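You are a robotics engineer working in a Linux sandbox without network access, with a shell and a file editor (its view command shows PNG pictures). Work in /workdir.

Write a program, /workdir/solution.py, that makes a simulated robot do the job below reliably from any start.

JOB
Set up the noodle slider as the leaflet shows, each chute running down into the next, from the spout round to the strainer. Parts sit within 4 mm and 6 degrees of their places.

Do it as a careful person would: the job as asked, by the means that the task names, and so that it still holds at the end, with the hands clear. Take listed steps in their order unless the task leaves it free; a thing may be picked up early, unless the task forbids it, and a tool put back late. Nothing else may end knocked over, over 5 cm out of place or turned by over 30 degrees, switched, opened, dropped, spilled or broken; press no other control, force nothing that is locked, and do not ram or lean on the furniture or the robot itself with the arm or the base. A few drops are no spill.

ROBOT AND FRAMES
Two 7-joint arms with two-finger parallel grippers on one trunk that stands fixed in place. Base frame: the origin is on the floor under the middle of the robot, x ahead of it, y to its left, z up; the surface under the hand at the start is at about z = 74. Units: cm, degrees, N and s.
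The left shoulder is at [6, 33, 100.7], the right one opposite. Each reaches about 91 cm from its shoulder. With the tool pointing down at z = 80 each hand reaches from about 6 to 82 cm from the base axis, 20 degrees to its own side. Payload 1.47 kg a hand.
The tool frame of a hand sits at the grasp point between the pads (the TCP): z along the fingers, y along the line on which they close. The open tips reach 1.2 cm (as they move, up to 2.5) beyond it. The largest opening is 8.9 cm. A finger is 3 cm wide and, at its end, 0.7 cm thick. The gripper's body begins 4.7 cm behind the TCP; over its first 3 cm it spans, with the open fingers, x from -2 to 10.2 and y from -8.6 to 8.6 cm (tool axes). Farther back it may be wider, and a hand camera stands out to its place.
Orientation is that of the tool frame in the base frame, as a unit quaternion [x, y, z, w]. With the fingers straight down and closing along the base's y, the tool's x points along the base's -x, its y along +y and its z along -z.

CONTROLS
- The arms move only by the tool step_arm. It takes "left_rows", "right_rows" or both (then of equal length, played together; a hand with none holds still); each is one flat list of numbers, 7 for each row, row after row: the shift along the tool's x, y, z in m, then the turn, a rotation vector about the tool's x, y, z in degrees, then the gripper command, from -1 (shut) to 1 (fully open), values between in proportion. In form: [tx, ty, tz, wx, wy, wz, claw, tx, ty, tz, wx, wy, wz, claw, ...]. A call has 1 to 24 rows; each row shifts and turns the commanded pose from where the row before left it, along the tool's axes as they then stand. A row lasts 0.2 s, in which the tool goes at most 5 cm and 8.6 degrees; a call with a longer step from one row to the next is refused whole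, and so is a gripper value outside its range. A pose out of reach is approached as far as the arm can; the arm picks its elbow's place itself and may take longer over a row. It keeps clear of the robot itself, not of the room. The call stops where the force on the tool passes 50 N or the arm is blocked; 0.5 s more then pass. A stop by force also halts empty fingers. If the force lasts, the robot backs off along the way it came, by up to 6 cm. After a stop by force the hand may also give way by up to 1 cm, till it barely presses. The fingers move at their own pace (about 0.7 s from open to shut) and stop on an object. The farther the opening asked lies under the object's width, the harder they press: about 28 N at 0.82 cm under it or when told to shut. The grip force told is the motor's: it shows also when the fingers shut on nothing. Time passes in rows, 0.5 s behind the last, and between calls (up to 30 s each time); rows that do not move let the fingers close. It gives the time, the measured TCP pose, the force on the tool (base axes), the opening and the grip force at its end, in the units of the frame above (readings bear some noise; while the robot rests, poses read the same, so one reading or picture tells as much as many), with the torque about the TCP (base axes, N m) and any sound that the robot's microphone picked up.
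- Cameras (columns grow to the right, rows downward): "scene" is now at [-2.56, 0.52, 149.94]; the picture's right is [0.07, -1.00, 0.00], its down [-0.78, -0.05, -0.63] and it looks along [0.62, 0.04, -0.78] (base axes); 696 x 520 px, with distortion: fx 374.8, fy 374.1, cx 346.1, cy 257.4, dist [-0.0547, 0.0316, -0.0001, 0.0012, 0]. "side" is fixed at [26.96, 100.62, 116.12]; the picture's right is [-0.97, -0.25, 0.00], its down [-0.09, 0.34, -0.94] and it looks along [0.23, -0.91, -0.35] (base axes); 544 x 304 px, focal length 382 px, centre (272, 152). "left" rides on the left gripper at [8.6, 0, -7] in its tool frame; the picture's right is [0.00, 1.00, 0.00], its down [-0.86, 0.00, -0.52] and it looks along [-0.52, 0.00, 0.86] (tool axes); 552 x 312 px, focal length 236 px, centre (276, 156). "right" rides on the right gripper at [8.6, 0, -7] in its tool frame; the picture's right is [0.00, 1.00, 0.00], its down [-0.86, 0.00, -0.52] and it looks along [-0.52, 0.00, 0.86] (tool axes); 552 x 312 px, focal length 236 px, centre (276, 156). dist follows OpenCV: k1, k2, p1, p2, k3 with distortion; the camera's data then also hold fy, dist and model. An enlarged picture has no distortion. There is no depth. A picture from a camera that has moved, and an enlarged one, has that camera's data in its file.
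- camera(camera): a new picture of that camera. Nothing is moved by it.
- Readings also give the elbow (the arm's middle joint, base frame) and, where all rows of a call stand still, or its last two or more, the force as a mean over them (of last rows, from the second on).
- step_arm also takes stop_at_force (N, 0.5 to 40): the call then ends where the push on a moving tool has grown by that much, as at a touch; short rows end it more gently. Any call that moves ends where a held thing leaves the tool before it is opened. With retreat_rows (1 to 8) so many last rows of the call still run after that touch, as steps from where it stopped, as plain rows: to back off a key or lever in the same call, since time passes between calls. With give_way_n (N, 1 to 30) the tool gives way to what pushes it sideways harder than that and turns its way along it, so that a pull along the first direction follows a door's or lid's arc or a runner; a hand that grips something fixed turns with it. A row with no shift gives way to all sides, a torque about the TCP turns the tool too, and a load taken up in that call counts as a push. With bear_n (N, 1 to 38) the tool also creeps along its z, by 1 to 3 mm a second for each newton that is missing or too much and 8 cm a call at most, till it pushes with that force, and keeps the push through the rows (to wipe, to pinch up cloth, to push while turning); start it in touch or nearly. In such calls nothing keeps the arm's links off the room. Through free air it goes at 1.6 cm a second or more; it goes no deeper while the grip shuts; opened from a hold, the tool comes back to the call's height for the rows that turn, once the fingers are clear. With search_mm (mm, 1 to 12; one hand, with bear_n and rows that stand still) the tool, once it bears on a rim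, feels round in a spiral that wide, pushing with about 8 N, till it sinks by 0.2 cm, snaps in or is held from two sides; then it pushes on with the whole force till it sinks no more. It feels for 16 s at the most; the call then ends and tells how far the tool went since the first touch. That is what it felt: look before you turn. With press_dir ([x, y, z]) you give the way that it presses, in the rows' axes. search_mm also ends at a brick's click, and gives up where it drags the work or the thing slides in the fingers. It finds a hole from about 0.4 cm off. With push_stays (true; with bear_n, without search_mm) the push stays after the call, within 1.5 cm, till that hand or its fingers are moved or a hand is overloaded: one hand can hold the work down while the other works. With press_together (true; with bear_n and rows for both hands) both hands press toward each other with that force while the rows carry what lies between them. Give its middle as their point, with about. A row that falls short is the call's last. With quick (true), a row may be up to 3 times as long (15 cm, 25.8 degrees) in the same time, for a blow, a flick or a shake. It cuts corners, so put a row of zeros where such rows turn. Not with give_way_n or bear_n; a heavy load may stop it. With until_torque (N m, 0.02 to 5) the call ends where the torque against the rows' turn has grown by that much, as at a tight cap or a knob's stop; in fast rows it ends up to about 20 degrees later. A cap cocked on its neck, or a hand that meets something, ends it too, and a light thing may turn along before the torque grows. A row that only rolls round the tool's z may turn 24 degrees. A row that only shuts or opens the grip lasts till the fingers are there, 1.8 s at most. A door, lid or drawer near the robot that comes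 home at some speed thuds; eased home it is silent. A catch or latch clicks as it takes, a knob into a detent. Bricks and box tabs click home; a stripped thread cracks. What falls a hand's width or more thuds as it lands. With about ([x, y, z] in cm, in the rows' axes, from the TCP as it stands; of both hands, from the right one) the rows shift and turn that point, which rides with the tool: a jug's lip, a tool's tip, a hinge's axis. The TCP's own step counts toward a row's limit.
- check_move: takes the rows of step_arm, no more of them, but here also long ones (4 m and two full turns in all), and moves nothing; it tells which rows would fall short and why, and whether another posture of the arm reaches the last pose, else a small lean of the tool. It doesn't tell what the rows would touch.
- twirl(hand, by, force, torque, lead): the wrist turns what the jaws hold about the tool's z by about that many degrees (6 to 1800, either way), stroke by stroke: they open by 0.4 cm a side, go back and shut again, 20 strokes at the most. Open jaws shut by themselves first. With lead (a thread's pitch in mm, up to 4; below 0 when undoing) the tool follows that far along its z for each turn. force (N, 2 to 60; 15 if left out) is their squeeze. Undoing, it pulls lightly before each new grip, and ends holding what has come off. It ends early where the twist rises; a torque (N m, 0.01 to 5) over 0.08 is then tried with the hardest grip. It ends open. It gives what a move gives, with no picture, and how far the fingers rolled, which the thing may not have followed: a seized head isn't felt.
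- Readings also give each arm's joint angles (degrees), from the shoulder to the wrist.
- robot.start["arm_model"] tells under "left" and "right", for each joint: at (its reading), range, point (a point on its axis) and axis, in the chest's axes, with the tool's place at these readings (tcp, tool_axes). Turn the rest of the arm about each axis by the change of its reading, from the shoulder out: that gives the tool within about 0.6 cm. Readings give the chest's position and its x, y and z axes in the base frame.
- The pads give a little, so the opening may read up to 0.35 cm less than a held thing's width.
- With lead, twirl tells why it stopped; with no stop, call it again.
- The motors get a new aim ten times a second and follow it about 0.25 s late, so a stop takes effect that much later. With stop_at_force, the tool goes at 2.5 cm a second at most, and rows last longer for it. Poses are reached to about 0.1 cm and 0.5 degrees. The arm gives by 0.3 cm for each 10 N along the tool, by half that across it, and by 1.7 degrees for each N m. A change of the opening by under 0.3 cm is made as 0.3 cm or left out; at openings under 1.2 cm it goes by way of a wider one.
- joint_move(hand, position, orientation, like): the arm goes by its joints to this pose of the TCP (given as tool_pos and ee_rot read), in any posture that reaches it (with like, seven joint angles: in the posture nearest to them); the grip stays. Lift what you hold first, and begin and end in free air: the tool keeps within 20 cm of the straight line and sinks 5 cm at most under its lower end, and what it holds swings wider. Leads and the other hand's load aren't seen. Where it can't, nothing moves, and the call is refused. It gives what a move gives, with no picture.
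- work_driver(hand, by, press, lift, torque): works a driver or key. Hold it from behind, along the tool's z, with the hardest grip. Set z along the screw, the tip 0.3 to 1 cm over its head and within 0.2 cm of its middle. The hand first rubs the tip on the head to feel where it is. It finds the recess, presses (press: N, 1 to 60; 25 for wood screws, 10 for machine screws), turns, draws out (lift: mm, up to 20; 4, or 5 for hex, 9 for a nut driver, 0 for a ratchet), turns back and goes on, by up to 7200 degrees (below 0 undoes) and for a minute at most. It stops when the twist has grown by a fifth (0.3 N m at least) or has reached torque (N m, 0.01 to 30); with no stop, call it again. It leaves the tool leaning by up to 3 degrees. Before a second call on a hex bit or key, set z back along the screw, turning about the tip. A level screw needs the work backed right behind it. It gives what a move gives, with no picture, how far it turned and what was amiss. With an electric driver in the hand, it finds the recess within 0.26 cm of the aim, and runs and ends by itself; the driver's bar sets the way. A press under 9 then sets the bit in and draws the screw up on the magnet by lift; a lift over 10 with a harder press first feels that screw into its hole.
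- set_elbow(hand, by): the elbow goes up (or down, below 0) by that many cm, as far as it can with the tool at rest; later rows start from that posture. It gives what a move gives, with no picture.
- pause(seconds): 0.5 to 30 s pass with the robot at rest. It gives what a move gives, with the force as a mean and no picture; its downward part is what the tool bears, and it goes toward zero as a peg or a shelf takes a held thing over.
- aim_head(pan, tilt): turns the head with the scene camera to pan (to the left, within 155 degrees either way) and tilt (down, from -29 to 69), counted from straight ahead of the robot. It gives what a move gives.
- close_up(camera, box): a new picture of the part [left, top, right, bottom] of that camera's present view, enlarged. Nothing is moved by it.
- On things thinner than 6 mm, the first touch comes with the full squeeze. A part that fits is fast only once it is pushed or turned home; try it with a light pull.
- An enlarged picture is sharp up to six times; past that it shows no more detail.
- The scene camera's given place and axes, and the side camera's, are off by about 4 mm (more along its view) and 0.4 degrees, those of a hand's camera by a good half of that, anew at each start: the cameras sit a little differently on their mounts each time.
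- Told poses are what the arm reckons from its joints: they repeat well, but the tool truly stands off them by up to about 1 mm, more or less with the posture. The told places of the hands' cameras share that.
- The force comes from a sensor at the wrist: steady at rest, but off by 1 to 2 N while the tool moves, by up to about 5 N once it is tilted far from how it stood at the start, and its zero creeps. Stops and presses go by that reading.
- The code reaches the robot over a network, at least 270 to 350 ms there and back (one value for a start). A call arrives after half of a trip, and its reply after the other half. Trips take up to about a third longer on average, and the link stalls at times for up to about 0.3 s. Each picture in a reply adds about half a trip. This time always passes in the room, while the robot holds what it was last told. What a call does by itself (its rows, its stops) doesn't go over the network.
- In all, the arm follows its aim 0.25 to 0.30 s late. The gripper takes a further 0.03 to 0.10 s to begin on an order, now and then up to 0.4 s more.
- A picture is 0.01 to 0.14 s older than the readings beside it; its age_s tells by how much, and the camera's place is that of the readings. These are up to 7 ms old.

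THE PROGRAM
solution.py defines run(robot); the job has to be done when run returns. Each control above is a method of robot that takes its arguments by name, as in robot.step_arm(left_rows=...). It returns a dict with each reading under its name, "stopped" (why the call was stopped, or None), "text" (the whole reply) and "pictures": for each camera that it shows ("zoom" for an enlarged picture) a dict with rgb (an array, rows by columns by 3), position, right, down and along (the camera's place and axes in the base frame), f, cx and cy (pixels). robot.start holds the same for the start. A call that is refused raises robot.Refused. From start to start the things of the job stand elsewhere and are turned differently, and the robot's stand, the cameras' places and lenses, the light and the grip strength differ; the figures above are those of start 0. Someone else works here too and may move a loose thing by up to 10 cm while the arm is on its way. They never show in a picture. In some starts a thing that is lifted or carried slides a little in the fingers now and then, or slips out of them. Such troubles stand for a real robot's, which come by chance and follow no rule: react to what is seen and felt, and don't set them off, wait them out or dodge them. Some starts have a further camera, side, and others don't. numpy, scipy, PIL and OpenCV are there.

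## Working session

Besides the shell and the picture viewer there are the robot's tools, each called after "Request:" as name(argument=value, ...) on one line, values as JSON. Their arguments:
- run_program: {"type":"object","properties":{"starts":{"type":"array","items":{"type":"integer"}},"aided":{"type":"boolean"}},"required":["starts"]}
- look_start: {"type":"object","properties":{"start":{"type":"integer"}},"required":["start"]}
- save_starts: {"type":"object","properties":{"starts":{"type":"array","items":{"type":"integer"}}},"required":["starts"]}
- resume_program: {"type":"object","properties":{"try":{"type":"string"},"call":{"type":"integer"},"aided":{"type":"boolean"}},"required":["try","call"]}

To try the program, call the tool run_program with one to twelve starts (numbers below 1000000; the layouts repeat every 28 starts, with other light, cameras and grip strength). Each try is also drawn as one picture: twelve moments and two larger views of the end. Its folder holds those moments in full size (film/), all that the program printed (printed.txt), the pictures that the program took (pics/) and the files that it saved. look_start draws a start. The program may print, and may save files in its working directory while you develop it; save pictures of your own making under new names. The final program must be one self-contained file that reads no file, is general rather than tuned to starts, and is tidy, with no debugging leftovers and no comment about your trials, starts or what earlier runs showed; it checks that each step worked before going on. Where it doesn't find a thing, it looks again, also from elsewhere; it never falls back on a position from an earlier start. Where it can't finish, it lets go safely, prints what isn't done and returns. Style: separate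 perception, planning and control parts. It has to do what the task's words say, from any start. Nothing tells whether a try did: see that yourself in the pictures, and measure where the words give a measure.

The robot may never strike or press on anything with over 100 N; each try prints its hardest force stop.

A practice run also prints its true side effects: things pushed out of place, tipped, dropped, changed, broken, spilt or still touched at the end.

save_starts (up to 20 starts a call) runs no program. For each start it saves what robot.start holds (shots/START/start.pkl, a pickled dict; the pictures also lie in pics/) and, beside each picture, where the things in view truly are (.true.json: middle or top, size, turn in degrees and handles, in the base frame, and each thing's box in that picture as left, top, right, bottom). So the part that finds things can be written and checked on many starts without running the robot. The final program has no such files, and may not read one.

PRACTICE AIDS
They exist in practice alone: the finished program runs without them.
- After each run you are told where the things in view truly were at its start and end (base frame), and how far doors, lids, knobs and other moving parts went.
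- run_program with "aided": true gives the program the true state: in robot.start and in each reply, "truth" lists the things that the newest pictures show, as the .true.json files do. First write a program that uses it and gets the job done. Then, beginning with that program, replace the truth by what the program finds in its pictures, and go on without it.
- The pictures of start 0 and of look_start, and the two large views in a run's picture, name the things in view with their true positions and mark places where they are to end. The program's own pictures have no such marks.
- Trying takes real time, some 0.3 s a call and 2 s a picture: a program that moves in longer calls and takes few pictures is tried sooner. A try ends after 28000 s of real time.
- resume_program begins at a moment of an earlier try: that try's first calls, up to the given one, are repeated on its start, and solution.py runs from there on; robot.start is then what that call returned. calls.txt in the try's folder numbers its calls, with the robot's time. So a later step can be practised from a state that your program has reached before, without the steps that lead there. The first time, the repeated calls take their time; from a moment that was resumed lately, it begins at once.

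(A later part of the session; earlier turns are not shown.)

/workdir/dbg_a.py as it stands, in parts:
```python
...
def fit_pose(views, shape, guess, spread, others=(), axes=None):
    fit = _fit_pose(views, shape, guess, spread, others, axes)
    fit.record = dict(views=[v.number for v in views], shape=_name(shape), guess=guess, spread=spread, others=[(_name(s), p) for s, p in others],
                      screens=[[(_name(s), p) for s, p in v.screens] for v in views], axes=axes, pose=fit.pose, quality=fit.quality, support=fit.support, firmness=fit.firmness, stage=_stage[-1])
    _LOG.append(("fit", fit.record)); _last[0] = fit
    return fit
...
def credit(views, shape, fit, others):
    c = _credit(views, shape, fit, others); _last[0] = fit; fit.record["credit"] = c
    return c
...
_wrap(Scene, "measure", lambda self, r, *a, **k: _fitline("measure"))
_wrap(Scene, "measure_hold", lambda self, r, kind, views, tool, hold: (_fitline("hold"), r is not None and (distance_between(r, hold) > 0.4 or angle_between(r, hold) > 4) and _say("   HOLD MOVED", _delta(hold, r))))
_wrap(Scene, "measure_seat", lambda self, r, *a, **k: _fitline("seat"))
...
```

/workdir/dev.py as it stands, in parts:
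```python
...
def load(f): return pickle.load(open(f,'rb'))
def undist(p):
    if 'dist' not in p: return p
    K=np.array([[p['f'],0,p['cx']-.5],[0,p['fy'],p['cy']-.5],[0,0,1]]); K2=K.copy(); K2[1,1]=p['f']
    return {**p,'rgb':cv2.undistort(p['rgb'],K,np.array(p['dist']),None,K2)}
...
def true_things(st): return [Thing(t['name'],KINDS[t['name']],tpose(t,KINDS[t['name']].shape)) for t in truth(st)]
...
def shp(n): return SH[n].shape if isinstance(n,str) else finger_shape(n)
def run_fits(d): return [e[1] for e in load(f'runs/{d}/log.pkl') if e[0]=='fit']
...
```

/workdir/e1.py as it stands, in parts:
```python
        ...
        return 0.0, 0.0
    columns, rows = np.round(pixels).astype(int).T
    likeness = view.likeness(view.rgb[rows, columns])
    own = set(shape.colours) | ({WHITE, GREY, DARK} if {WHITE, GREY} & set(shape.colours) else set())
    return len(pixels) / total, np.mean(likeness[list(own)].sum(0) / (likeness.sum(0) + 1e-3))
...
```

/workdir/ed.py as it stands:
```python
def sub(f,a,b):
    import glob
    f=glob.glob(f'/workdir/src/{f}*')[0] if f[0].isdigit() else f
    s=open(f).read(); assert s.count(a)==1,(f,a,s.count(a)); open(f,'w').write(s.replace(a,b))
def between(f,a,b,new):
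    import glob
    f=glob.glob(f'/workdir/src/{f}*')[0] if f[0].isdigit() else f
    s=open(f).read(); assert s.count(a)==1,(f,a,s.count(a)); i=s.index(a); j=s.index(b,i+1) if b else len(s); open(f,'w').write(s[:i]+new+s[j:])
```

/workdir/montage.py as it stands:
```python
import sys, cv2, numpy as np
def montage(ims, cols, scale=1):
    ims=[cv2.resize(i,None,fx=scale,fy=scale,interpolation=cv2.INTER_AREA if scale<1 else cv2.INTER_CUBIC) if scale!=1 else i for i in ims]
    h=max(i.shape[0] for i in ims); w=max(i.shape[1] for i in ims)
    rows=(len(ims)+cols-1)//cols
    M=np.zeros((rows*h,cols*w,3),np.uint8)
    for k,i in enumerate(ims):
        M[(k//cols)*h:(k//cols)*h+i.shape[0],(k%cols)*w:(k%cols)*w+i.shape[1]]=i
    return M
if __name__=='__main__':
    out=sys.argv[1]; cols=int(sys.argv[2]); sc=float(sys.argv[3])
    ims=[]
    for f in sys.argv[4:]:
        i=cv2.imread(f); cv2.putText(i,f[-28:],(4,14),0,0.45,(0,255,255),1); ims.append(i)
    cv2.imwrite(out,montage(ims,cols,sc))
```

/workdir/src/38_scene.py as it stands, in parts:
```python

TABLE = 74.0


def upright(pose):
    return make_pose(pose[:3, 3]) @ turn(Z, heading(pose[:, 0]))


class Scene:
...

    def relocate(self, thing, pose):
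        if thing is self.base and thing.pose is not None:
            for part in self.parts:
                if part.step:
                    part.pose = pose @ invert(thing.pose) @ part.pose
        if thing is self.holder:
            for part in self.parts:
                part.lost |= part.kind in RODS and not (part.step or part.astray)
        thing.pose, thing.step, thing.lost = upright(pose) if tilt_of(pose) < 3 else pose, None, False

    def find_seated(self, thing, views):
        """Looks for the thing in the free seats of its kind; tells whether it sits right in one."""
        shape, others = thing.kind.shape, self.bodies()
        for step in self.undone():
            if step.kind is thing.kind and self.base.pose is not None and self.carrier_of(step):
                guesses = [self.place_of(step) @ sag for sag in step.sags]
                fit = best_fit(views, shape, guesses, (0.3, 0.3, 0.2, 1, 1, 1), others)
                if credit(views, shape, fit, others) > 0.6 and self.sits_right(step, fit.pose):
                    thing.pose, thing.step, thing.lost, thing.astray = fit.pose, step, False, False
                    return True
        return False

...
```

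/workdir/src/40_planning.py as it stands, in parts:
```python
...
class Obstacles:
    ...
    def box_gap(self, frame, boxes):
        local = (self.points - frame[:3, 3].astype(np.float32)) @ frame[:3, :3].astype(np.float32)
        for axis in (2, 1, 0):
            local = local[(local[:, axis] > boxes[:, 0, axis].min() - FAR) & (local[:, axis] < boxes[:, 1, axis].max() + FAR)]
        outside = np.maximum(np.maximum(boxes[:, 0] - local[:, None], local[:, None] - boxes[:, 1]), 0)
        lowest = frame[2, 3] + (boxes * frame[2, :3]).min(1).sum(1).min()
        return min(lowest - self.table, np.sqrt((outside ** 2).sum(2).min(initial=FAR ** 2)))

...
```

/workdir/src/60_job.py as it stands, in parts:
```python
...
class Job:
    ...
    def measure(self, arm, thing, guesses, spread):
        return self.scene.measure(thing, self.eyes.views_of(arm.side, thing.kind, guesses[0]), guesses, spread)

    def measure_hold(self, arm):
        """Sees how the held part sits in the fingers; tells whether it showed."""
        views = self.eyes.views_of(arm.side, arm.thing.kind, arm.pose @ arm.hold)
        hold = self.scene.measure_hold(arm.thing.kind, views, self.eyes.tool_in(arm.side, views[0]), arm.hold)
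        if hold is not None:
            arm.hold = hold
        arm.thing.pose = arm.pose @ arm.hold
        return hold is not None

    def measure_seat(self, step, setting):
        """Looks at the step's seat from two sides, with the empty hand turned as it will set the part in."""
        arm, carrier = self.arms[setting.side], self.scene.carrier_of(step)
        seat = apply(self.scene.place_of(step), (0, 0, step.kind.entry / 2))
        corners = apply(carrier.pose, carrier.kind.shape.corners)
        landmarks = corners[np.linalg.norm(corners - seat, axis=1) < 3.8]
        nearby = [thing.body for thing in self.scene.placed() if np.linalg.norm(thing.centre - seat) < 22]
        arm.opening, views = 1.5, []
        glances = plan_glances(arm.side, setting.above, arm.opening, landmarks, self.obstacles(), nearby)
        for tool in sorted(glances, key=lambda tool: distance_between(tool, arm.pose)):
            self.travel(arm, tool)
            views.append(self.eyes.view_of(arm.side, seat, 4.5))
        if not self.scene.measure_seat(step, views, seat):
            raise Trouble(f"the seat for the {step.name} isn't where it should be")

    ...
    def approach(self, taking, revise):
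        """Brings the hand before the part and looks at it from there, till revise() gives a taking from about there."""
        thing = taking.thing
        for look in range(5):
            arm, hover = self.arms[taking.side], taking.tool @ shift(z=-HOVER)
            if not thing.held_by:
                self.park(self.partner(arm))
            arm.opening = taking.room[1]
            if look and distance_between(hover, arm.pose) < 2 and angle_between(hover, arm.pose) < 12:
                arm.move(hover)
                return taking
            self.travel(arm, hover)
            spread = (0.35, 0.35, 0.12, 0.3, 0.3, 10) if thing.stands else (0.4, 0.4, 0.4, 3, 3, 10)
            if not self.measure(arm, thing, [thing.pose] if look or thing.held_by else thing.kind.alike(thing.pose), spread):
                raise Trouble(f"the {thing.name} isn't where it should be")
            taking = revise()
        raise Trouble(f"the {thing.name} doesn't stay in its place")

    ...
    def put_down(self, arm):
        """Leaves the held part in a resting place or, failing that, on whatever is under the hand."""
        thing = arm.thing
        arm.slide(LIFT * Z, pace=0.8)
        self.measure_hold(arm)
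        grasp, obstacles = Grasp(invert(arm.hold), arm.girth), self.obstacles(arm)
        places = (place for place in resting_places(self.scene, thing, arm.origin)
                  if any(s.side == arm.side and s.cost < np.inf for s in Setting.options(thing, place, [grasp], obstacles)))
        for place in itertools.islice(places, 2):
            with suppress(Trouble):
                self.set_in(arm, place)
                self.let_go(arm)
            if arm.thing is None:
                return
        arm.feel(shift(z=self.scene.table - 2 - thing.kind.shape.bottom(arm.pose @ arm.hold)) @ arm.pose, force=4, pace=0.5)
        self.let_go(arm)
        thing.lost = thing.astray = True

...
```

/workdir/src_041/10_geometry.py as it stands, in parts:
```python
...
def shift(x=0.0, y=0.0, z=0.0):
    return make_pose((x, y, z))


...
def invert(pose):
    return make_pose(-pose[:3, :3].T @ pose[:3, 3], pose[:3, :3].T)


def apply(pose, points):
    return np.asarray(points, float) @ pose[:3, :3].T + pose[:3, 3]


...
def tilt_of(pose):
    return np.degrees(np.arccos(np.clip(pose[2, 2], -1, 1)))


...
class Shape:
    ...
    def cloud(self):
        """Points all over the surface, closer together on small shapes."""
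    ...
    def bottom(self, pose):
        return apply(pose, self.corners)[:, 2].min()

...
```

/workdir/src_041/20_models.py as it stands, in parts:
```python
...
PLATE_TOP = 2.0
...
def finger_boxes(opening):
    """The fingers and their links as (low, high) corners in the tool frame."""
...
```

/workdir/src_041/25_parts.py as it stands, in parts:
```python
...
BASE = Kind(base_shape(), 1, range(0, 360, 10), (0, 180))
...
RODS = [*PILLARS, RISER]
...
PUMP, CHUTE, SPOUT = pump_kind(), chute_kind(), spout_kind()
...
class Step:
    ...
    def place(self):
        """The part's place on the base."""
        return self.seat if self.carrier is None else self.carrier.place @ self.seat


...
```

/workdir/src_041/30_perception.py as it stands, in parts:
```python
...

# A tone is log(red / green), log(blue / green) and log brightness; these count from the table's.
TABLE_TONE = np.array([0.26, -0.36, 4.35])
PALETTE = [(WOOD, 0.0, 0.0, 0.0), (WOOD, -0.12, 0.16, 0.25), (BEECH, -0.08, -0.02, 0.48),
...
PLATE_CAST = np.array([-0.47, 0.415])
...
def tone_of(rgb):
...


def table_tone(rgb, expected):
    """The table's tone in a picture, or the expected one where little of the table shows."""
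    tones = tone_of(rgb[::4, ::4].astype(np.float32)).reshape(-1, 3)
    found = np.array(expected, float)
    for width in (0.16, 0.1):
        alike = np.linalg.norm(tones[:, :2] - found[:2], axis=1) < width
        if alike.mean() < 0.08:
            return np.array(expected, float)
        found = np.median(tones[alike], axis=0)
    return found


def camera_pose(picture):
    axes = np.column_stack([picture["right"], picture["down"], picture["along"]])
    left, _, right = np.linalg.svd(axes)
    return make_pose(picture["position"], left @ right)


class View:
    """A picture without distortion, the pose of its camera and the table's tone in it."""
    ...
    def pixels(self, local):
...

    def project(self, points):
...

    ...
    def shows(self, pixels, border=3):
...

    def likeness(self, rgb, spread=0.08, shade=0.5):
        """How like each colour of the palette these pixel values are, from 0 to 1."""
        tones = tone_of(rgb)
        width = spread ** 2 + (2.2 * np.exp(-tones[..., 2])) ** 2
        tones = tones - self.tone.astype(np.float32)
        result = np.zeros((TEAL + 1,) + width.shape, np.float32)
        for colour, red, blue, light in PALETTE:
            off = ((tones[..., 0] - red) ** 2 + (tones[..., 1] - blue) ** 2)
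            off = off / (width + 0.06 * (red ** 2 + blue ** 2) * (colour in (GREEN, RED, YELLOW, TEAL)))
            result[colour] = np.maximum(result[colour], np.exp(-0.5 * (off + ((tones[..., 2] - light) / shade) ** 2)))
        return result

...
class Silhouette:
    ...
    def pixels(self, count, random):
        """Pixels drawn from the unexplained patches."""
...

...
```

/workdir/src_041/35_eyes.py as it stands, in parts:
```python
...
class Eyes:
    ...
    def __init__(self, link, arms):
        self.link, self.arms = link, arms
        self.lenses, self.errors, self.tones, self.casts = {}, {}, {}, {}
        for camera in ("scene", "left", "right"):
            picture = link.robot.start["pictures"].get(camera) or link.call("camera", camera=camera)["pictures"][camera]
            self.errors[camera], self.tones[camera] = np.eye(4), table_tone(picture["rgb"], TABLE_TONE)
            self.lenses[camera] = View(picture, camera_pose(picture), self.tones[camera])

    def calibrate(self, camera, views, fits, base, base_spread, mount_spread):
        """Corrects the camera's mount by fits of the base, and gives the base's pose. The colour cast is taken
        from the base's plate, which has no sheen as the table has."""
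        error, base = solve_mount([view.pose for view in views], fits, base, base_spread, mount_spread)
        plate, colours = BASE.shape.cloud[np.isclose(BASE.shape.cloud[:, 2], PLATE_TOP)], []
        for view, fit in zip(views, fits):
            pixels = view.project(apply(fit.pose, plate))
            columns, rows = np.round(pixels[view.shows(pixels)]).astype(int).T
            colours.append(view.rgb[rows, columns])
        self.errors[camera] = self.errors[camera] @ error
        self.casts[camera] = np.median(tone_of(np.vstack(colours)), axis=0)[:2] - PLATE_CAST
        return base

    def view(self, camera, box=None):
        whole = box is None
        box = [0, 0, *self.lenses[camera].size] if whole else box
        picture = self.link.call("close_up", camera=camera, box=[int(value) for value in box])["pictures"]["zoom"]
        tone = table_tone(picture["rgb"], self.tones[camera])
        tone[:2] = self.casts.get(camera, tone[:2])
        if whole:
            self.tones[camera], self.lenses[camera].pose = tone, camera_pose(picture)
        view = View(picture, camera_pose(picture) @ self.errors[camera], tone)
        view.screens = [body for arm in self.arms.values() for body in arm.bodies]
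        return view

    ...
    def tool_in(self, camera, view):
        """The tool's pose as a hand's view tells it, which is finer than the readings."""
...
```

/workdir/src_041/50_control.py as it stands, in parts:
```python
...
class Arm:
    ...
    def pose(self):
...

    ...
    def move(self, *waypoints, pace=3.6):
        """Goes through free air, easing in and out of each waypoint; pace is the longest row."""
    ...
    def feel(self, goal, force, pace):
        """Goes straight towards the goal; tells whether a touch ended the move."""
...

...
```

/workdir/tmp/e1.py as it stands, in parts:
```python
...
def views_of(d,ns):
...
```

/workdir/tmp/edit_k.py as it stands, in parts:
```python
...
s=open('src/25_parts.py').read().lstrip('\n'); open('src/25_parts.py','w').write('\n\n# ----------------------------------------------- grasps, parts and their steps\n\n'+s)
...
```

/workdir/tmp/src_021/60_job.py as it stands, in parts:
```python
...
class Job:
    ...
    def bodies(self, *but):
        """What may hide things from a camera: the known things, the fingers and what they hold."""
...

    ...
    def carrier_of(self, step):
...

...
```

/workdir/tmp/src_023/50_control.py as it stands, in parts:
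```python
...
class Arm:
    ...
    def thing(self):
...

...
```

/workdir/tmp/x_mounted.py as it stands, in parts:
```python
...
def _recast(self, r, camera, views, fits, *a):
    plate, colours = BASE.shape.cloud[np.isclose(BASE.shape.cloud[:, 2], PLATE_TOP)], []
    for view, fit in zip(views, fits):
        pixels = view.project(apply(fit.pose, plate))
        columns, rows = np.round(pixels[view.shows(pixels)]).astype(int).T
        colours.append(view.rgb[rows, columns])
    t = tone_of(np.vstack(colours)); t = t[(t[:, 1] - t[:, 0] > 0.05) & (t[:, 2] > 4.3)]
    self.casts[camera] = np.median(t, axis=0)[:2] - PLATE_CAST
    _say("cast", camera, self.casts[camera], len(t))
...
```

View /workdir/tmp/m1.png

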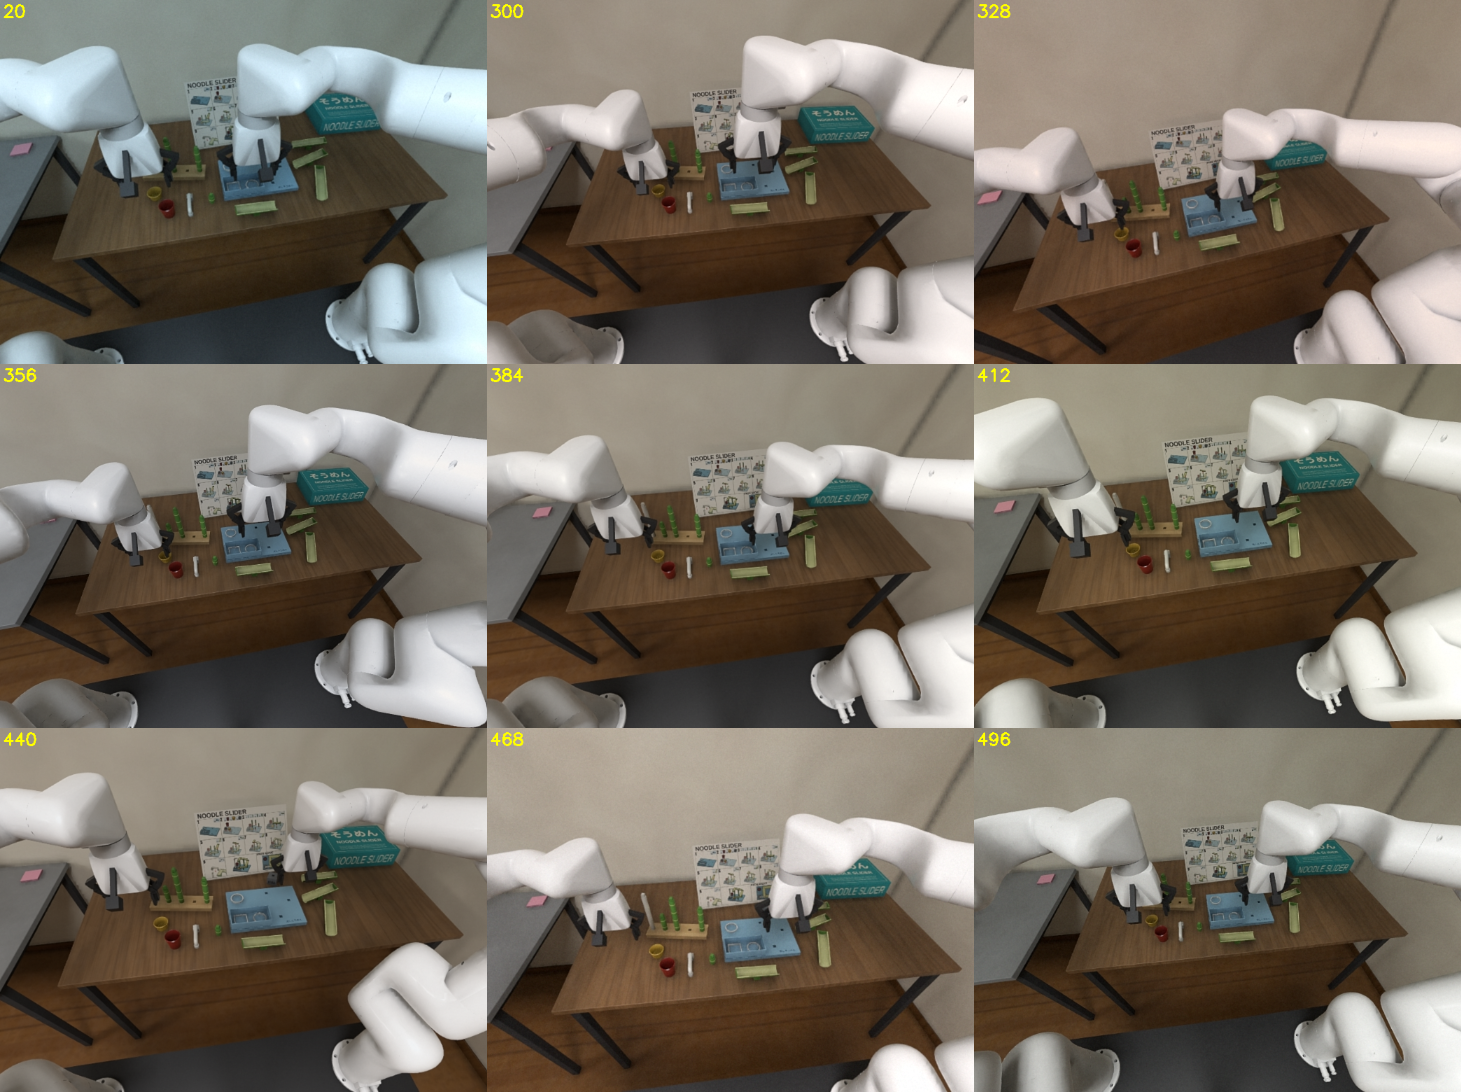

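```bash
cd /workdir && cat > tmp/e4.py <<'E'
from dev import *
import os
sts=sorted(int(s) for s in os.listdir('shots') if s.isdigit())
def tt(cols,expected,widths):
    tones=tone_of(cols); found=np.array(expected,float); shares=[]
    for width in widths:
        alike=np.linalg.norm(tones[:, :2] - found[:2], axis=1) < width
        shares.append(round(alike.mean(),2))
        if alike.mean()<0.08: return np.array(expected,float),shares
        found=np.median(tones[alike],axis=0)
    return found,shares
for st in sts:
    S=load(f'shots/{st}/start.pkl'); T=true_things(st)
    bs=[t for t in T if t.kind is BASE]
    p=undist(S['pictures']['scene']); v=View(p,camera_pose(p),TABLE_TONE)
    pt=np.full(3,np.nan)
    if bs:
        plate=BASE.shape.cloud[np.isclose(BASE.shape.cloud[:, 2], PLATE_TOP)]
        px=v.project(apply(bs[0].pose,plate)); c,w=np.round(px[v.shows(px)]).astype(int).T
        pt=np.median(tone_of(v.rgb[w,c]),axis=0)
    g=np.array([(x,y,74.) for x in np.arange(46,76,1.) for y in np.arange(-50,50,1.)])
    px=v.project(g); c,w=np.round(px[v.shows(px)]).astype(int).T
    a,sh=tt(v.rgb[w,c],TABLE_TONE,(0.16,0.1))
    b=table_tone(p['rgb'],a); b2=table_tone(p['rgb'],b)
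    old=table_tone(p['rgb'],TABLE_TONE)
    print(f'{st} plate {pt[:2]-PLATE_CAST} new {a} {sh} then whole {b} {b2} old {old}', '***' if np.linalg.norm((old-a)[:2])>0.05 else '')
E
./py tmp/e4.py | sed -e 's/np.float64//g'
```

```text
0 plate [ 0.29 -0.41] new [ 0.31 -0.45  4.21] [(0.61), (0.59)] then whole [ 0.32 -0.45  4.26] [ 0.32 -0.45  4.26] old [ 0.32 -0.45  4.26] 
1 plate [ 0.3  -0.36] new [ 0.31 -0.37  4.45] [(0.49), (0.44)] then whole [ 0.32 -0.37  4.51] [ 0.32 -0.37  4.51] old [ 0.32 -0.37  4.51] 
2 plate [ 0.25 -0.29] new [ 0.27 -0.32  4.08] [(0.56), (0.53)] then whole [ 0.28 -0.31  4.19] [ 0.28 -0.31  4.19] old [ 0.28 -0.31  4.18] 
3 plate [ 0.2  -0.33] new [ 0.22 -0.36  4.14] [(0.59), (0.58)] then whole [ 0.23 -0.35  4.18] [ 0.23 -0.35  4.18] old [ 0.23 -0.35  4.18] 
4 plate [ 0.21 -0.32] new [ 0.22 -0.34  4.21] [(0.56), (0.54)] then whole [ 0.23 -0.33  4.27] [ 0.23 -0.33  4.27] old [ 0.23 -0.33  4.27] 
5 plate [ 0.18 -0.29] new [ 0.2  -0.31  4.26] [(0.55), (0.54)] then whole [ 0.21 -0.3   4.28] [ 0.21 -0.3   4.28] old [ 0.21 -0.3   4.27] 
6 plate [ 0.21 -0.32] new [ 0.21 -0.33  4.22] [(0.53), (0.52)] then whole [ 0.22 -0.33  4.27] [ 0.22 -0.33  4.27] old [ 0.22 -0.33  4.27] 
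7 plate [ 0.25 -0.32] new [ 0.26 -0.34  4.26] [(0.52), (0.5)] then whole [ 0.27 -0.34  4.32] [ 0.27 -0.34  4.32] old [ 0.27 -0.34  4.32] 
8 plate [ 0.23 -0.33] new [ 0.24 -0.34  4.23] [(0.63), (0.6)] then whole [ 0.25 -0.35  4.27] [ 0.25 -0.35  4.27] old [ 0.25 -0.35  4.27] 
9 plate [ 0.34 -0.41] new [ 0.35 -0.44  4.22] [(0.56), (0.57)] then whole [ 0.36 -0.44  4.23] [ 0.36 -0.44  4.23] old [ 0.36 -0.44  4.23] 
10 plate [ 0.25 -0.35] new [ 0.26 -0.37  4.21] [(0.59), (0.56)] then whole [ 0.27 -0.37  4.27] [ 0.27 -0.37  4.27] old [ 0.27 -0.37  4.27] 
11 plate [ 0.24 -0.36] new [ 0.25 -0.38  4.25] [(0.53), (0.49)] then whole [ 0.26 -0.38  4.26] [ 0.26 -0.38  4.26] old [ 0.26 -0.38  4.26] 
12 plate [ 0.23 -0.36] new [ 0.24 -0.39  4.34] [(0.56), (0.53)] then whole [ 0.24 -0.39  4.3 ] [ 0.25 -0.39  4.3 ] old [ 0.24 -0.39  4.3 ] 
13 plate [ 0.25 -0.37] new [ 0.26 -0.39  4.31] [(0.58), (0.55)] then whole [ 0.27 -0.39  4.33] [ 0.27 -0.39  4.33] old [ 0.27 -0.39  4.33] 
14 plate [ 0.26 -0.31] new [ 0.28 -0.33  4.21] [(0.62), (0.58)] then whole [ 0.28 -0.33  4.25] [ 0.28 -0.33  4.25] old [ 0.28 -0.33  4.25] 
15 plate [ 0.21 -0.28] new [ 0.23 -0.3   4.18] [(0.58), (0.57)] then whole [ 0.24 -0.3   4.26] [ 0.24 -0.3   4.26] old [ 0.24 -0.3   4.26] 
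16 plate [ 0.18 -0.28] new [ 0.2  -0.28  4.32] [(0.58), (0.6)] then whole [ 0.2  -0.29  4.33] [ 0.2  -0.29  4.33] old [ 0.2  -0.29  4.33] 
17 plate [ 0.2 -0.3] new [ 0.2  -0.31  4.31] [(0.57), (0.57)] then whole [ 0.21 -0.31  4.37] [ 0.21 -0.31  4.37] old [ 0.21 -0.31  4.37] 
18 plate [ 0.27 -0.32] new [ 0.28 -0.34  4.16] [(0.52), (0.49)] then whole [ 0.29 -0.34  4.21] [ 0.29 -0.34  4.21] old [ 0.29 -0.34  4.21] 
19 plate [ 0.25 -0.34] new [ 0.26 -0.35  4.33] [(0.54), (0.5)] then whole [ 0.26 -0.35  4.31] [ 0.26 -0.35  4.31] old [ 0.26 -0.35  4.31] 
20 plate [ 0.16 -0.28] new [ 0.13 -0.27  4.22] [(0.27), (0.58)] then whole [ 0.13 -0.27  4.16] [ 0.13 -0.27  4.16] old [ 0.23 -0.42  3.85] ***
21 plate [ 0.21 -0.31] new [ 0.21 -0.33  4.26] [(0.53), (0.52)] then whole [ 0.22 -0.32  4.29] [ 0.22 -0.32  4.29] old [ 0.22 -0.32  4.29] 
22 plate [ 0.22 -0.3 ] new [ 0.24 -0.33  4.16] [(0.57), (0.54)] then whole [ 0.24 -0.33  4.17] [ 0.24 -0.33  4.17] old [ 0.24 -0.33  4.17] 
23 plate [ 0.22 -0.31] new [ 0.23 -0.33  4.19] [(0.5), (0.48)] then whole [ 0.24 -0.33  4.23] [ 0.24 -0.33  4.23] old [ 0.24 -0.33  4.23] 
24 plate [ 0.22 -0.34] new [ 0.23 -0.35  4.43] [(0.55), (0.53)] then whole [ 0.23 -0.35  4.39] [ 0.23 -0.35  4.39] old [ 0.23 -0.35  4.39] 
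25 plate [ 0.33 -0.37] new [ 0.35 -0.4   4.34] [(0.7), (0.67)] then whole [ 0.35 -0.39  4.33] [ 0.35 -0.39  4.33] old [ 0.35 -0.39  4.34] 
289 plate [ 0.19 -0.32] new [ 0.21 -0.34  4.18] [(0.55), (0.54)] then whole [ 0.21 -0.34  4.16] [ 0.21 -0.34  4.16] old [ 0.21 -0.34  4.16] 
291 plate [ 0.22 -0.31] new [ 0.23 -0.34  4.18] [(0.51), (0.49)] then whole [ 0.24 -0.34  4.21] [ 0.24 -0.34  4.21] old [ 0.24 -0.34  4.21] 
292 plate [ 0.18 -0.27] new [ 0.2  -0.28  4.24] [(0.52), (0.54)] then whole [ 0.2  -0.28  4.23] [ 0.2  -0.28  4.23] old [ 0.2  -0.28  4.23] 
293 plate [ 0.21 -0.32] new [ 0.22 -0.34  4.27] [(0.57), (0.55)] then whole [ 0.23 -0.34  4.29] [ 0.23 -0.34  4.29] old [ 0.23 -0.34  4.28] 
299 plate [ 0.25 -0.34] new [ 0.26 -0.35  4.29] [(0.58), (0.55)] then whole [ 0.26 -0.35  4.22] [ 0.26 -0.35  4.22] old [ 0.26 -0.35  4.22] 
300 plate [nan nan] new [ 0.28 -0.34  4.21] [(0.58), (0.55)] then whole [ 0.28 -0.34  4.17] [ 0.28 -0.34  4.17] old [ 0.28 -0.34  4.17] 
304 plate [ 0.24 -0.32] new [ 0.26 -0.33  4.37] [(0.61), (0.58)] then whole [ 0.26 -0.33  4.32] [ 0.26 -0.33  4.32] old [ 0.26 -0.33  4.32] 
327 plate [ 0.24 -0.32] new [ 0.25 -0.33  4.3 ] [(0.57), (0.55)] then whole [ 0.25 -0.33  4.23] [ 0.25 -0.33  4.23] old [ 0.25 -0.33  4.23] 
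328 plate [ 0.3  -0.33] new [ 0.3  -0.34  4.26] [(0.59), (0.56)] then whole [ 0.31 -0.34  4.22] [ 0.31 -0.34  4.22] old [ 0.31 -0.34  4.22] 
332 plate [ 0.21 -0.29] new [ 0.22 -0.3   4.45] [(0.59), (0.58)] then whole [ 0.23 -0.3   4.39] [ 0.23 -0.3   4.39] old [ 0.23 -0.3   4.38] 
355 plate [ 0.3  -0.37] new [ 0.31 -0.38  4.2 ] [(0.56), (0.53)] then whole [ 0.31 -0.39  4.16] [ 0.31 -0.39  4.16] old [ 0.31 -0.39  4.16] 
356 plate [nan nan] new [ 0.24 -0.31  4.19] [(0.56), (0.54)] then whole [ 0.24 -0.31  4.14] [ 0.24 -0.31  4.14] old [ 0.24 -0.31  4.14] 
360 plate [ 0.25 -0.32] new [ 0.26 -0.35  4.25] [(0.59), (0.56)] then whole [ 0.27 -0.35  4.19] [ 0.27 -0.35  4.19] old [ 0.27 -0.35  4.19] 
383 plate [ 0.28 -0.31] new [ 0.28 -0.33  4.18] [(0.56), (0.52)] then whole [ 0.29 -0.33  4.13] [ 0.29 -0.33  4.13] old [ 0.29 -0.33  4.13] 
384 plate [ 0.28 -0.35] new [ 0.26 -0.34  4.27] [(0.6), (0.57)] then whole [ 0.26 -0.34  4.21] [ 0.26 -0.34  4.21] old [ 0.26 -0.34  4.21] 
388 plate [ 0.2  -0.31] new [ 0.22 -0.33  4.39] [(0.61), (0.59)] then whole [ 0.22 -0.33  4.3 ] [ 0.22 -0.33  4.3 ] old [ 0.22 -0.33  4.3 ] 
411 plate [ 0.3  -0.35] new [ 0.28 -0.35  4.19] [(0.58), (0.54)] then whole [ 0.29 -0.35  4.1 ] [ 0.29 -0.35  4.09] old [ 0.28 -0.35  4.1 ] 
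412 plate [ 0.24 -0.36] new [ 0.25 -0.38  4.32] [(0.58), (0.56)] then whole [ 0.25 -0.38  4.26] [ 0.25 -0.38  4.26] old [ 0.25 -0.38  4.26] 
439 plate [ 0.24 -0.33] new [ 0.25 -0.35  4.28] [(0.56), (0.52)] then whole [ 0.26 -0.35  4.2 ] [ 0.26 -0.35  4.2 ] old [ 0.26 -0.35  4.2 ] 
440 plate [ 0.24 -0.32] new [ 0.27 -0.34  4.26] [(0.64), (0.61)] then whole [ 0.27 -0.34  4.2 ] [ 0.27 -0.34  4.2 ] old [ 0.27 -0.34  4.2 ] 
467 plate [ 0.22 -0.29] new [ 0.23 -0.31  4.28] [(0.57), (0.55)] then whole [ 0.24 -0.31  4.22] [ 0.24 -0.31  4.22] old [ 0.24 -0.31  4.19] 
468 plate [ 0.26 -0.32] new [ 0.27 -0.34  4.42] [(0.63), (0.59)] then whole [ 0.28 -0.34  4.34] [ 0.28 -0.34  4.34] old [ 0.28 -0.34  4.34] 
495 plate [ 0.21 -0.34] new [ 0.23 -0.35  4.3 ] [(0.58), (0.56)] then whole [ 0.23 -0.36  4.28] [ 0.23 -0.36  4.28] old [ 0.23 -0.36  4.28] 
496 plate [ 0.24 -0.33] new [ 0.24 -0.35  4.2 ] [(0.56), (0.54)] then whole [ 0.25 -0.35  4.16] [ 0.25 -0.35  4.16] old [ 0.25 -0.35  4.15] 
523 plate [nan nan] new [ 0.25 -0.3   4.33] [(0.59), (0.57)] then whole [ 0.25 -0.3   4.31] [ 0.25 -0.3   4.31] old [ 0.25 -0.3   4.29] 
524 plate [ 0.25 -0.36] new [ 0.21 -0.35  4.21] [(0.6), (0.59)] then whole [ 0.21 -0.35  4.13] [ 0.21 -0.35  4.13] old [ 0.21 -0.35  4.13] 
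551 plate [ 0.19 -0.31] new [ 0.19 -0.31  4.49] [(0.53), (0.53)] then whole [ 0.2  -0.32  4.46] [ 0.2  -0.32  4.45] old [ 0.24 -0.36  4.39] ***
552 plate [ 0.22 -0.3 ] new [ 0.24 -0.32  4.22] [(0.6), (0.58)] then whole [ 0.24 -0.32  4.18] [ 0.24 -0.32  4.18] old [ 0.24 -0.32  4.17] 
579 plate [ 0.23 -0.31] new [ 0.24 -0.32  4.31] [(0.59), (0.57)] then whole [ 0.25 -0.32  4.29] [ 0.25 -0.32  4.29] old [ 0.25 -0.32  4.28] 
580 plate [ 0.28 -0.37] new [ 0.29 -0.39  4.21] [(0.6), (0.57)] then whole [ 0.3  -0.39  4.18] [ 0.3  -0.39  4.18] old [ 0.3  -0.39  4.18] 
607 plate [ 0.26 -0.37] new [ 0.27 -0.38  4.37] [(0.56), (0.54)] then whole [ 0.27 -0.38  4.36] [ 0.27 -0.38  4.36] old [ 0.27 -0.38  4.37] 
608 plate [ 0.21 -0.29] new [ 0.21 -0.3   4.33] [(0.6), (0.6)] then whole [ 0.21 -0.3   4.25] [ 0.21 -0.3   4.25] old [ 0.22 -0.31  4.22] 
636 plate [nan nan] new [ 0.26 -0.39  4.23] [(0.61), (0.59)] then whole [ 0.26 -0.39  4.15] [ 0.26 -0.39  4.15] old [ 0.26 -0.39  4.15] 
664 plate [ 0.25 -0.33] new [ 0.24 -0.33  4.39] [(0.64), (0.63)] then whole [ 0.24 -0.33  4.29] [ 0.24 -0.33  4.29] old [ 0.24 -0.33  4.29] 
692 plate [ 0.29 -0.35] new [ 0.24 -0.34  4.14] [(0.59), (0.56)] then whole [ 0.24 -0.34  4.09] [ 0.24 -0.34  4.09] old [ 0.24 -0.34  4.09] 
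720 plate [ 0.24 -0.27] new [ 0.24 -0.28  4.28] [(0.57), (0.56)] then whole [ 0.25 -0.28  4.22] [ 0.25 -0.28  4.22] old [ 0.32 -0.36  4.12] ***
748 plate [ 0.22 -0.29] new [ 0.23 -0.31  4.23] [(0.62), (0.61)] then whole [ 0.23 -0.31  4.17] [ 0.23 -0.31  4.17] old [ 0.24 -0.31  4.16] 
776 plate [ 0.31 -0.38] new [ 0.22 -0.35  4.48] [(0.56), (0.55)] then whole [ 0.23 -0.35  4.41] [ 0.23 -0.35  4.41] old [ 0.23 -0.35  4.39] 
804 plate [ 0.25 -0.32] new [ 0.25 -0.33  4.26] [(0.58), (0.56)] then whole [ 0.25 -0.33  4.22] [ 0.25 -0.33  4.22] old [ 0.25 -0.33  4.22] 
832 plate [ 0.31 -0.39] new [ 0.28 -0.39  4.28] [(0.61), (0.58)] then whole [ 0.29 -0.39  4.23] [ 0.29 -0.39  4.23] old [ 0.29 -0.39  4.23] 
```

```bash
cd /workdir && cp -r src src_046 && python - <<'E'
from ed import *
sub('30','TABLE_TONE = np.array([0.26, -0.36, 4.35])','TABLE_TONE = np.array([0.24, -0.33, 4.35])')
between('30','def table_tone','def camera_pose','''def table_tone(colours, expected):
    """The table's tone among these pixel values, or the expected one where few of them are the table's."""
    tones, found = tone_of(np.float32(colours)).reshape(-1, 3), np.array(expected, float)
    for width in (0.16, 0.1):
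        alike = np.linalg.norm(tones[:, :2] - found[:2], axis=1) < width
        if alike.sum() <= 0.08 * len(tones):
            return np.array(expected, float)
        found = np.median(tones[alike], axis=0)
    return found


''')
sub('30','''    def likeness(self, rgb''','''    def colours_at(self, pixels):
        """The values of those of the pixels that lie in the picture."""
        columns, rows = np.round(pixels[self.shows(pixels)]).astype(int).T
        return self.rgb[rows, columns]

    def likeness(self, rgb''')
sub('35','''    columns, rows = np.round(pixels).astype(int).T
    likeness = view.likeness(view.rgb[rows, columns])
''','''    likeness = view.likeness(view.colours_at(pixels))
''')
sub('35','''        for camera in ("scene", "left", "right"):
''','''        table_top = np.array(list(itertools.product(range(46, 76), range(-50, 50), [TABLE])))
        for camera in ("scene", "left", "right"):
''')
sub('35','''            self.errors[camera], self.tones[camera] = np.eye(4), table_tone(picture["rgb"], TABLE_TONE)
            self.lenses[camera] = View(picture, camera_pose(picture), self.tones[camera])
''','''            lens = self.lenses[camera] = View(picture, camera_pose(picture), TABLE_TONE)
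            self.errors[camera], self.tones[camera] = np.eye(4), table_tone(lens.colours_at(lens.project(table_top)), TABLE_TONE)
''')
between('35','        plate, colours = BASE','        self.errors[camera] = self.errors[camera] @ error','''        plate = BASE.shape.cloud[np.isclose(BASE.shape.cloud[:, 2], PLATE_TOP)]
        colours = [view.colours_at(view.project(apply(fit.pose, plate))) for view, fit in zip(views, fits)]
''')
sub('35','tone = table_tone(picture["rgb"], self.tones[camera])','tone = table_tone(picture["rgb"][::4, ::4], self.tones[camera])')
sub('38','''TABLE = 74.0


def upright''','''def upright''')
sub('30','''# A tone is log''','''TABLE = 74.0

# A tone is log''')
E
head -12 src/38_scene.py; cat > tmp/e6.py <<'E'
from e1 import *
qs=[]
for d in runs:
    F=[r for r in run_fits(d) if r['stage']=='calibrate']
    qs.append((round(F[-1]['quality'],2),d))
print(sorted(qs)[:12])
E
./py tmp/e6.py; sed -n 1,200p src/20_models.py | grep -n "finger" ; grep -n "def finger_boxes" -A22 src/20_models.py
```

```text
def upright(pose):
    return make_pose(pose[:3, 3]) @ turn(Z, heading(pose[:, 0]))


class Scene:
    """What is known of the things on the table, and how views bring it up to date."""

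    def __init__(self, steps):
        self.steps, self.table = steps, TABLE
        self.base, self.holder = Thing("base", BASE), Thing("pillar holder", HOLDER)
[(np.float64(0.55), '046_start20'), (np.float64(0.8), '036_start36'), (np.float64(0.8), '039_start65'), (np.float64(0.81), '036_start30'), (np.float64(0.81), '036_start32'), (np.float64(0.81), '036_start33'), (np.float64(0.81), '039_start62'), (np.float64(0.81), '039_start64'), (np.float64(0.81), '040_start84'), (np.float64(0.81), '040_start86'), (np.float64(0.81), '040_start93'), (np.float64(0.82), '037_start40')]
112:def finger_reach(opening):
113:    """How far the finger tips lie beyond the TCP; they swing on a parallel linkage."""
117:def finger_boxes(opening):
118:    """The fingers and their links as (low, high) corners in the tool frame."""
119:    tip, inner = finger_reach(opening), opening / 2
133:def finger_shape(opening):
134:    return Shape([block(low, high, DARK) for low, high in finger_boxes(opening)])
142:    return [(finger_shape(round(opening, 1)), tool), (HAND_SHAPE, tool)]
117:def finger_boxes(opening):
118-    """The fingers and their links as (low, high) corners in the tool frame."""
119-    tip, inner = finger_reach(opening), opening / 2
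120-    one = np.array([[(-1.55, inner, tip - 4.0), (1.55, inner + 0.7, tip)],
121-                    [(-0.8, inner + 0.7, tip - 4.0), (0.8, inner + 1.4, tip - 0.85)],
122-                    [(-1.3, inner + 0.3, tip - 6.6), (1.3, inner + 2.6, tip - 4.0)],
123-                    [(-0.7, inner + 2.0, -8.5), (0.7, 5.0 + 0.42 * opening, tip - 5.2)]])
124-    return np.concatenate([one, np.sort(one * (1, -1, 1), axis=1)])
125-
126-
127-HAND_BOXES = np.array([[(-2.4, -5.4, -8.0), (2.6, 5.4, -4.5)], [(-3.6, -5.3, -15.0), (3.6, 5.3, -8.0)],
128-                       [(-5.7, -1.9, -12.2), (-3.0, 1.9, -7.8)], [(-3.8, -5.2, -18.0), (3.8, 5.2, -15.0)],
129-                       [(7.2, -1.5, -10.0), (11.0, 1.5, -6.0)], [(3.6, -0.7, -13.0), (8.0, 0.7, -8.6)]])
130-
131-
132-@cache
133-def finger_shape(opening):
134-    return Shape([block(low, high, DARK) for low, high in finger_boxes(opening)])
135-
136-
137-HAND_SHAPE = Shape([block(low, high, DARK) for low, high in (*HAND_BOXES, [(-5, -5, -30), (5, 5, -18)])])
138-LIMB_SHAPE = Shape([lathe([(6, -9), (10, -4), (10, 27), (6, 35)], DARK)])      # with the berth that the robot gives it
139-
```

```bash
cd /workdir && cat > tmp/e7.py <<'E'
from e1 import *
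rows=[]
for d in runs:
    for r in run_fits(d):
        if r['stage']=='measure_hold' and r.get('credit',0)>0.28:
            tool=r['axes']@shift(z=-1.5); S=shp(r['shape'])
            w=min([(np.linalg.norm(p[:3,3]-tool[:3,3]),n) for n,p in r['screens'][0] if not isinstance(n,str)])[1]
            o=Obstacles([(S,r['pose'])]); B=finger_boxes(w)
            g=[o.box_gap(tool,B[[k]]) for k in (0,4)]
            rows.append((max(g),d,r['shape'],r['views'],w,round(r['credit'],2),np.round(g,2)))
rows.sort(key=lambda r:-r[0]); print(len(rows))
for r in rows[:25]: print(*r[1:])
print(np.percentile([r[0] for r in rows],[50,90,99]))
E
./py tmp/e7.py; grep -n "cloud" -B2 -A8 src/10_geometry.py | head -60
```

```text
2218
046_start20 p0 [124] 2.2 0.34 [3. 3.]
046_start20 p0 [126] 2.2 0.63 [3. 3.]
046_start20 p0 [127] 2.2 0.63 [3. 3.]
046_start20 p0 [128] 2.2 0.67 [3. 3.]
046_start20 p0 [129] 2.2 0.63 [3. 3.]
046_start20 p0 [130] 2.2 0.66 [3. 3.]
046_start20 p0 [131] 2.2 0.65 [3. 3.]
046_start20 p0 [132] 2.2 0.64 [3. 3.]
046_start20 p0 [133] 2.2 0.63 [3. 3.]
046_start20 p0 [134] 2.2 0.66 [3. 3.]
046_start20 p0 [135] 2.2 0.63 [3. 3.]
046_start20 p0 [136] 2.2 0.64 [3. 3.]
046_start20 p0 [137] 2.2 0.64 [3. 3.]
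046_start20 p0 [138] 2.2 0.6 [3. 3.]
046_start20 p0 [139] 2.2 0.58 [3. 3.]
046_start20 p0 [140] 2.2 0.53 [3. 3.]
046_start20 p0 [122] 2.2 0.3 [2.24 2.3 ]
046_start20 p0 [120] 2.2 0.46 [0.43 0.63]
046_start20 p0 [121] 2.2 0.38 [0.44 0.55]
039_start57 pump [50] 4.4 0.79 [0.   0.14]
039_start57 pump [51] 4.4 0.83 [0.   0.14]
039_start57 pump [49] 4.4 0.96 [0.   0.14]
039_start57 riser [205, 206] 1.9 0.76 [0.   0.14]
039_start57 pump [48] 4.4 1.0 [0.   0.14]
039_start57 spout [223, 224] 2.2 0.93 [0.   0.14]
[0.   0.04 0.14]
102-
103-    @cached_property
104:    def cloud(self):
105-        """Points all over the surface, closer together on small shapes."""
106-        spacing = np.clip(self.radius / 22, 0.45, 1.5)
107-        points = []
108-        for triangle in self.corners[self.faces]:
109-            count = int(np.ptp(triangle, axis=0).max() / spacing * 1.5) + 1
110-            a, b = np.nonzero(np.add.outer(np.arange(count + 1), np.arange(count + 1)) <= count)
111-            points.append(np.column_stack([a, b, count - a - b]) / count @ triangle)
112-        points = np.vstack(points)
```

```bash
cd /workdir && python - <<'E'
from ed import *
between('38','    def relocate(self','    def find_seated','''    def move(self, thing, pose):
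        """Gives the thing a new pose; the base takes the mounted parts along."""
        if thing is self.base and thing.pose is not None:
            for part in self.parts:
                if part.step:
                    part.pose = pose @ invert(thing.pose) @ part.pose
        thing.pose = pose

    def relocate(self, thing, pose):
        """Notes that the thing is loose and in a new place."""
        if thing is self.holder:
            for part in self.parts:
                part.lost |= part.kind in RODS and not (part.step or part.astray)
        self.move(thing, upright(pose) if tilt_of(pose) < 3 else pose)
        thing.step, thing.lost = None, False

''')
between('38','    def measure_seat',None,'''    def recognise(self, thing, views, spread):
        """The same for a thing that may be turned into a look-alike, which shows best once its position is right."""
        return all(self.measure(thing, views, thing.kind.alike(thing.pose), spread) for _ in range(2))

    def measure_seat(self, step, views, seat):
        """Fits the carrier to close views of the seat; tells whether it is about where it was."""
        carrier = self.carrier_of(step)
        spread = np.array([0.2, 0.2, 0.15, 0.1, 0.1, 0.3 if carrier is self.base else 2])
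        for slack, enough in ((1, 0.25), (3, 0.45)):
            fit = fit_pose(views, carrier.kind.shape, carrier.pose, slack * spread, self.bodies(carrier), axes=shift(*seat))
            if min(fit.quality, 2 * fit.firmness) > enough:
                self.move(carrier, fit.pose)
                return True
        return False

    def measure_hold(self, kind, views, tool, hold, opening):
        """A held part's pose in the tool frame; None if it doesn't show between the pads. It may have slid from
        the given one, and a chute rolls easily."""
        others, best = self.bodies(), None
        for slack, slid in ((1, 0), (3, 0), (6, 0), (3, 0.6), (3, 1.2), (3, 1.8), (3, 2.4)):
            roll = max(slack, 4) if kind is CHUTE else slack
            spread = (0.15 * slack, 0.08 * slack, 0.15 * slack, roll, 2 * slack, 1.5 * slack)
            fit = fit_pose(views, kind.shape, shift(z=-slid) @ tool @ hold, spread, others, axes=tool @ shift(z=1.5))
            part = Obstacles([(kind.shape, fit.pose)])
            pinched = all(part.box_gap(tool, pad[None]) < 0.3 for pad in finger_boxes(opening)[::4])
            if pinched and (best is None or fit.support > 1.1 * best.support):
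                best = fit
        return invert(tool) @ best.pose if best and credit(views, kind.shape, best, others) > 0.28 else None
''')
sub('60','''        hold = self.scene.measure_hold(arm.thing.kind, views, self.eyes.tool_in(arm.side, views[0]), arm.hold)
''','''        hold = self.scene.measure_hold(arm.thing.kind, views, self.eyes.tool_in(arm.side, views[0]), arm.hold, arm.width)
''')
sub('60','''            if not self.measure(arm, thing, [thing.pose] if look or thing.held_by else thing.kind.alike(thing.pose), spread):
''','''            views = self.eyes.views_of(arm.side, thing.kind, thing.pose)
            if not (self.scene.measure(thing, views, [thing.pose], spread) if thing.held_by else self.scene.recognise(thing, views, spread)):
''')
sub('60','''        arm.feel(shift(z=self.scene.table - 2 - thing.kind.shape.bottom(arm.pose @ arm.hold)) @ arm.pose, force=4, pace=0.5)
''','''        arm.feel(shift(z=self.scene.table - arm.pose[2, 3]) @ arm.pose, force=4, pace=0.5)
''')
E
sed -i 's/lambda self, r, kind, views, tool, hold: (_fitline/lambda self, r, kind, views, tool, hold, opening: (_fitline/' dbg_a.py
grep -n "recognise" -B12 -A6 src/60_job.py; grep -n "can't take over" -B14 -A10 runs/046_start48/detail.txt | cut -c1-220
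```

```text
193-        thing = taking.thing
194-        for look in range(5):
195-            arm, hover = self.arms[taking.side], taking.tool @ shift(z=-HOVER)
196-            if not thing.held_by:
197-                self.park(self.partner(arm))
198-            arm.opening = taking.room[1]
199-            if look and distance_between(hover, arm.pose) < 2 and angle_between(hover, arm.pose) < 12:
200-                arm.move(hover)
201-                return taking
202-            self.travel(arm, hover)
203-            spread = (0.35, 0.35, 0.12, 0.3, 0.3, 10) if thing.stands else (0.4, 0.4, 0.4, 3, 3, 10)
204-            views = self.eyes.views_of(arm.side, thing.kind, thing.pose)
205:            if not (self.scene.measure(thing, views, [thing.pose], spread) if thing.held_by else self.scene.recognise(thing, views, spread)):
206-                raise Trouble(f"the {thing.name} isn't where it should be")
207-            taking = revise()
208-        raise Trouble(f"the {thing.name} doesn't stay in its place")
209-
210-    def take(self, taking, revise):
211-        """Grips the part and gives the arm that holds it."""
201-   opening 5.76 -> 5.8 F [-1.0, 0.2, -1.0] call 754
202-   left at J [ -8  44  12  56  17  81 -92] model J7 -95 elbow off 1
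203-   measure v [176, 177] q 0.96 f 0.87 s 0.60 c 0.96 d[ 0.02 -0.   -0.07] r[ 0.3  0.1 -0. ]
204-   SITS True [ 0.02 -0.02 -0.07] [ 0.3  0.1 -0. ]
205-   survey v 178 lost [] changed []
206-== chute on the tallest pillar call 764 t 1426.8
207-   seat v [182, 183] q 0.63 f 0.63 s 0.28 c -1.00 d[-0.03  0.01 -0.02] r[0.  0.1 0.8]
208-   measure v [184, 185] q 1.00 f 0.99 s 0.70 c 1.00 d[ 0.24  0.   -0.01] r[-0.1 -0.2  0.2]
209-   plan right cost 1.1 gap 1.80 w 0.33 slant 13 set by left J [  3  46 -13  73   2  51  89] model J7 95 elbow off 3
210-   measure v [186, 187] q 0.99 f 0.97 s 0.65 c 0.99 d[-0.02  0.   -0.01] r[0. 0. 0.]
211-   opening 0.00 -> 0.32 F [-0.1, 0.7, 0.1] call 781
212-   HANDOVER call 782
213-   hold v [188, 189] q 0.90 f 0.87 s 0.61 c 0.90 d[ 0.3   0.22 -0.53] r[-0.7 -1.9  0.2]
214-   HOLD MOVED d[-0.32 -0.18  0.53] r[ 1.9  0.5 -0. ]
215:   !! call 784 the left hand can't take over the chute
216-   PUT DOWN call 784
217-   hold v [190, 191] q 0.91 f 0.89 s 0.62 c 0.91 d[ 0.01  0.03 -0.06] r[-0.1  0.2 -0.1]
218-   set in at [56.   24.   74.03] call 787
219-   hold v [192, 193] q 0.91 f 0.89 s 0.62 c 0.91 d[ 0.03  0.04 -0.03] r[-0.1 -0.2 -0. ]
220-   hold v [194, 195] q 0.96 f 0.88 s 0.56 c 0.96 d[-0.03  0.04 -0.06] r[0.4 0.1 0.1]
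221-   poke True 0.00 aim [0. 0.] touch [0.57 0.02] <0.6 [ 0.02 -0.08  0.01] a0.2 -1.1 -0.8 -0.6 -1.0 -1.0 -1.2 -1.0 -1.1 -0.9 1.1 3.4 2.2
222-   hold v [196, 197] q 0.93 f 0.86 s 0.58 c 0.93 d[0.09 0.   0.24] r[ 0.9 -0.4 -0.1]
223-   opening 1.88 -> 1.88 F [-0.4, 0.8, -0.5] call 811
224-   left at J [ 42  43  12  78 -10  49  55] model J7 49 elbow off 2
225-   opening 2.88 -> 2.88 F [-0.5, 0.7, -0.3] call 813
```

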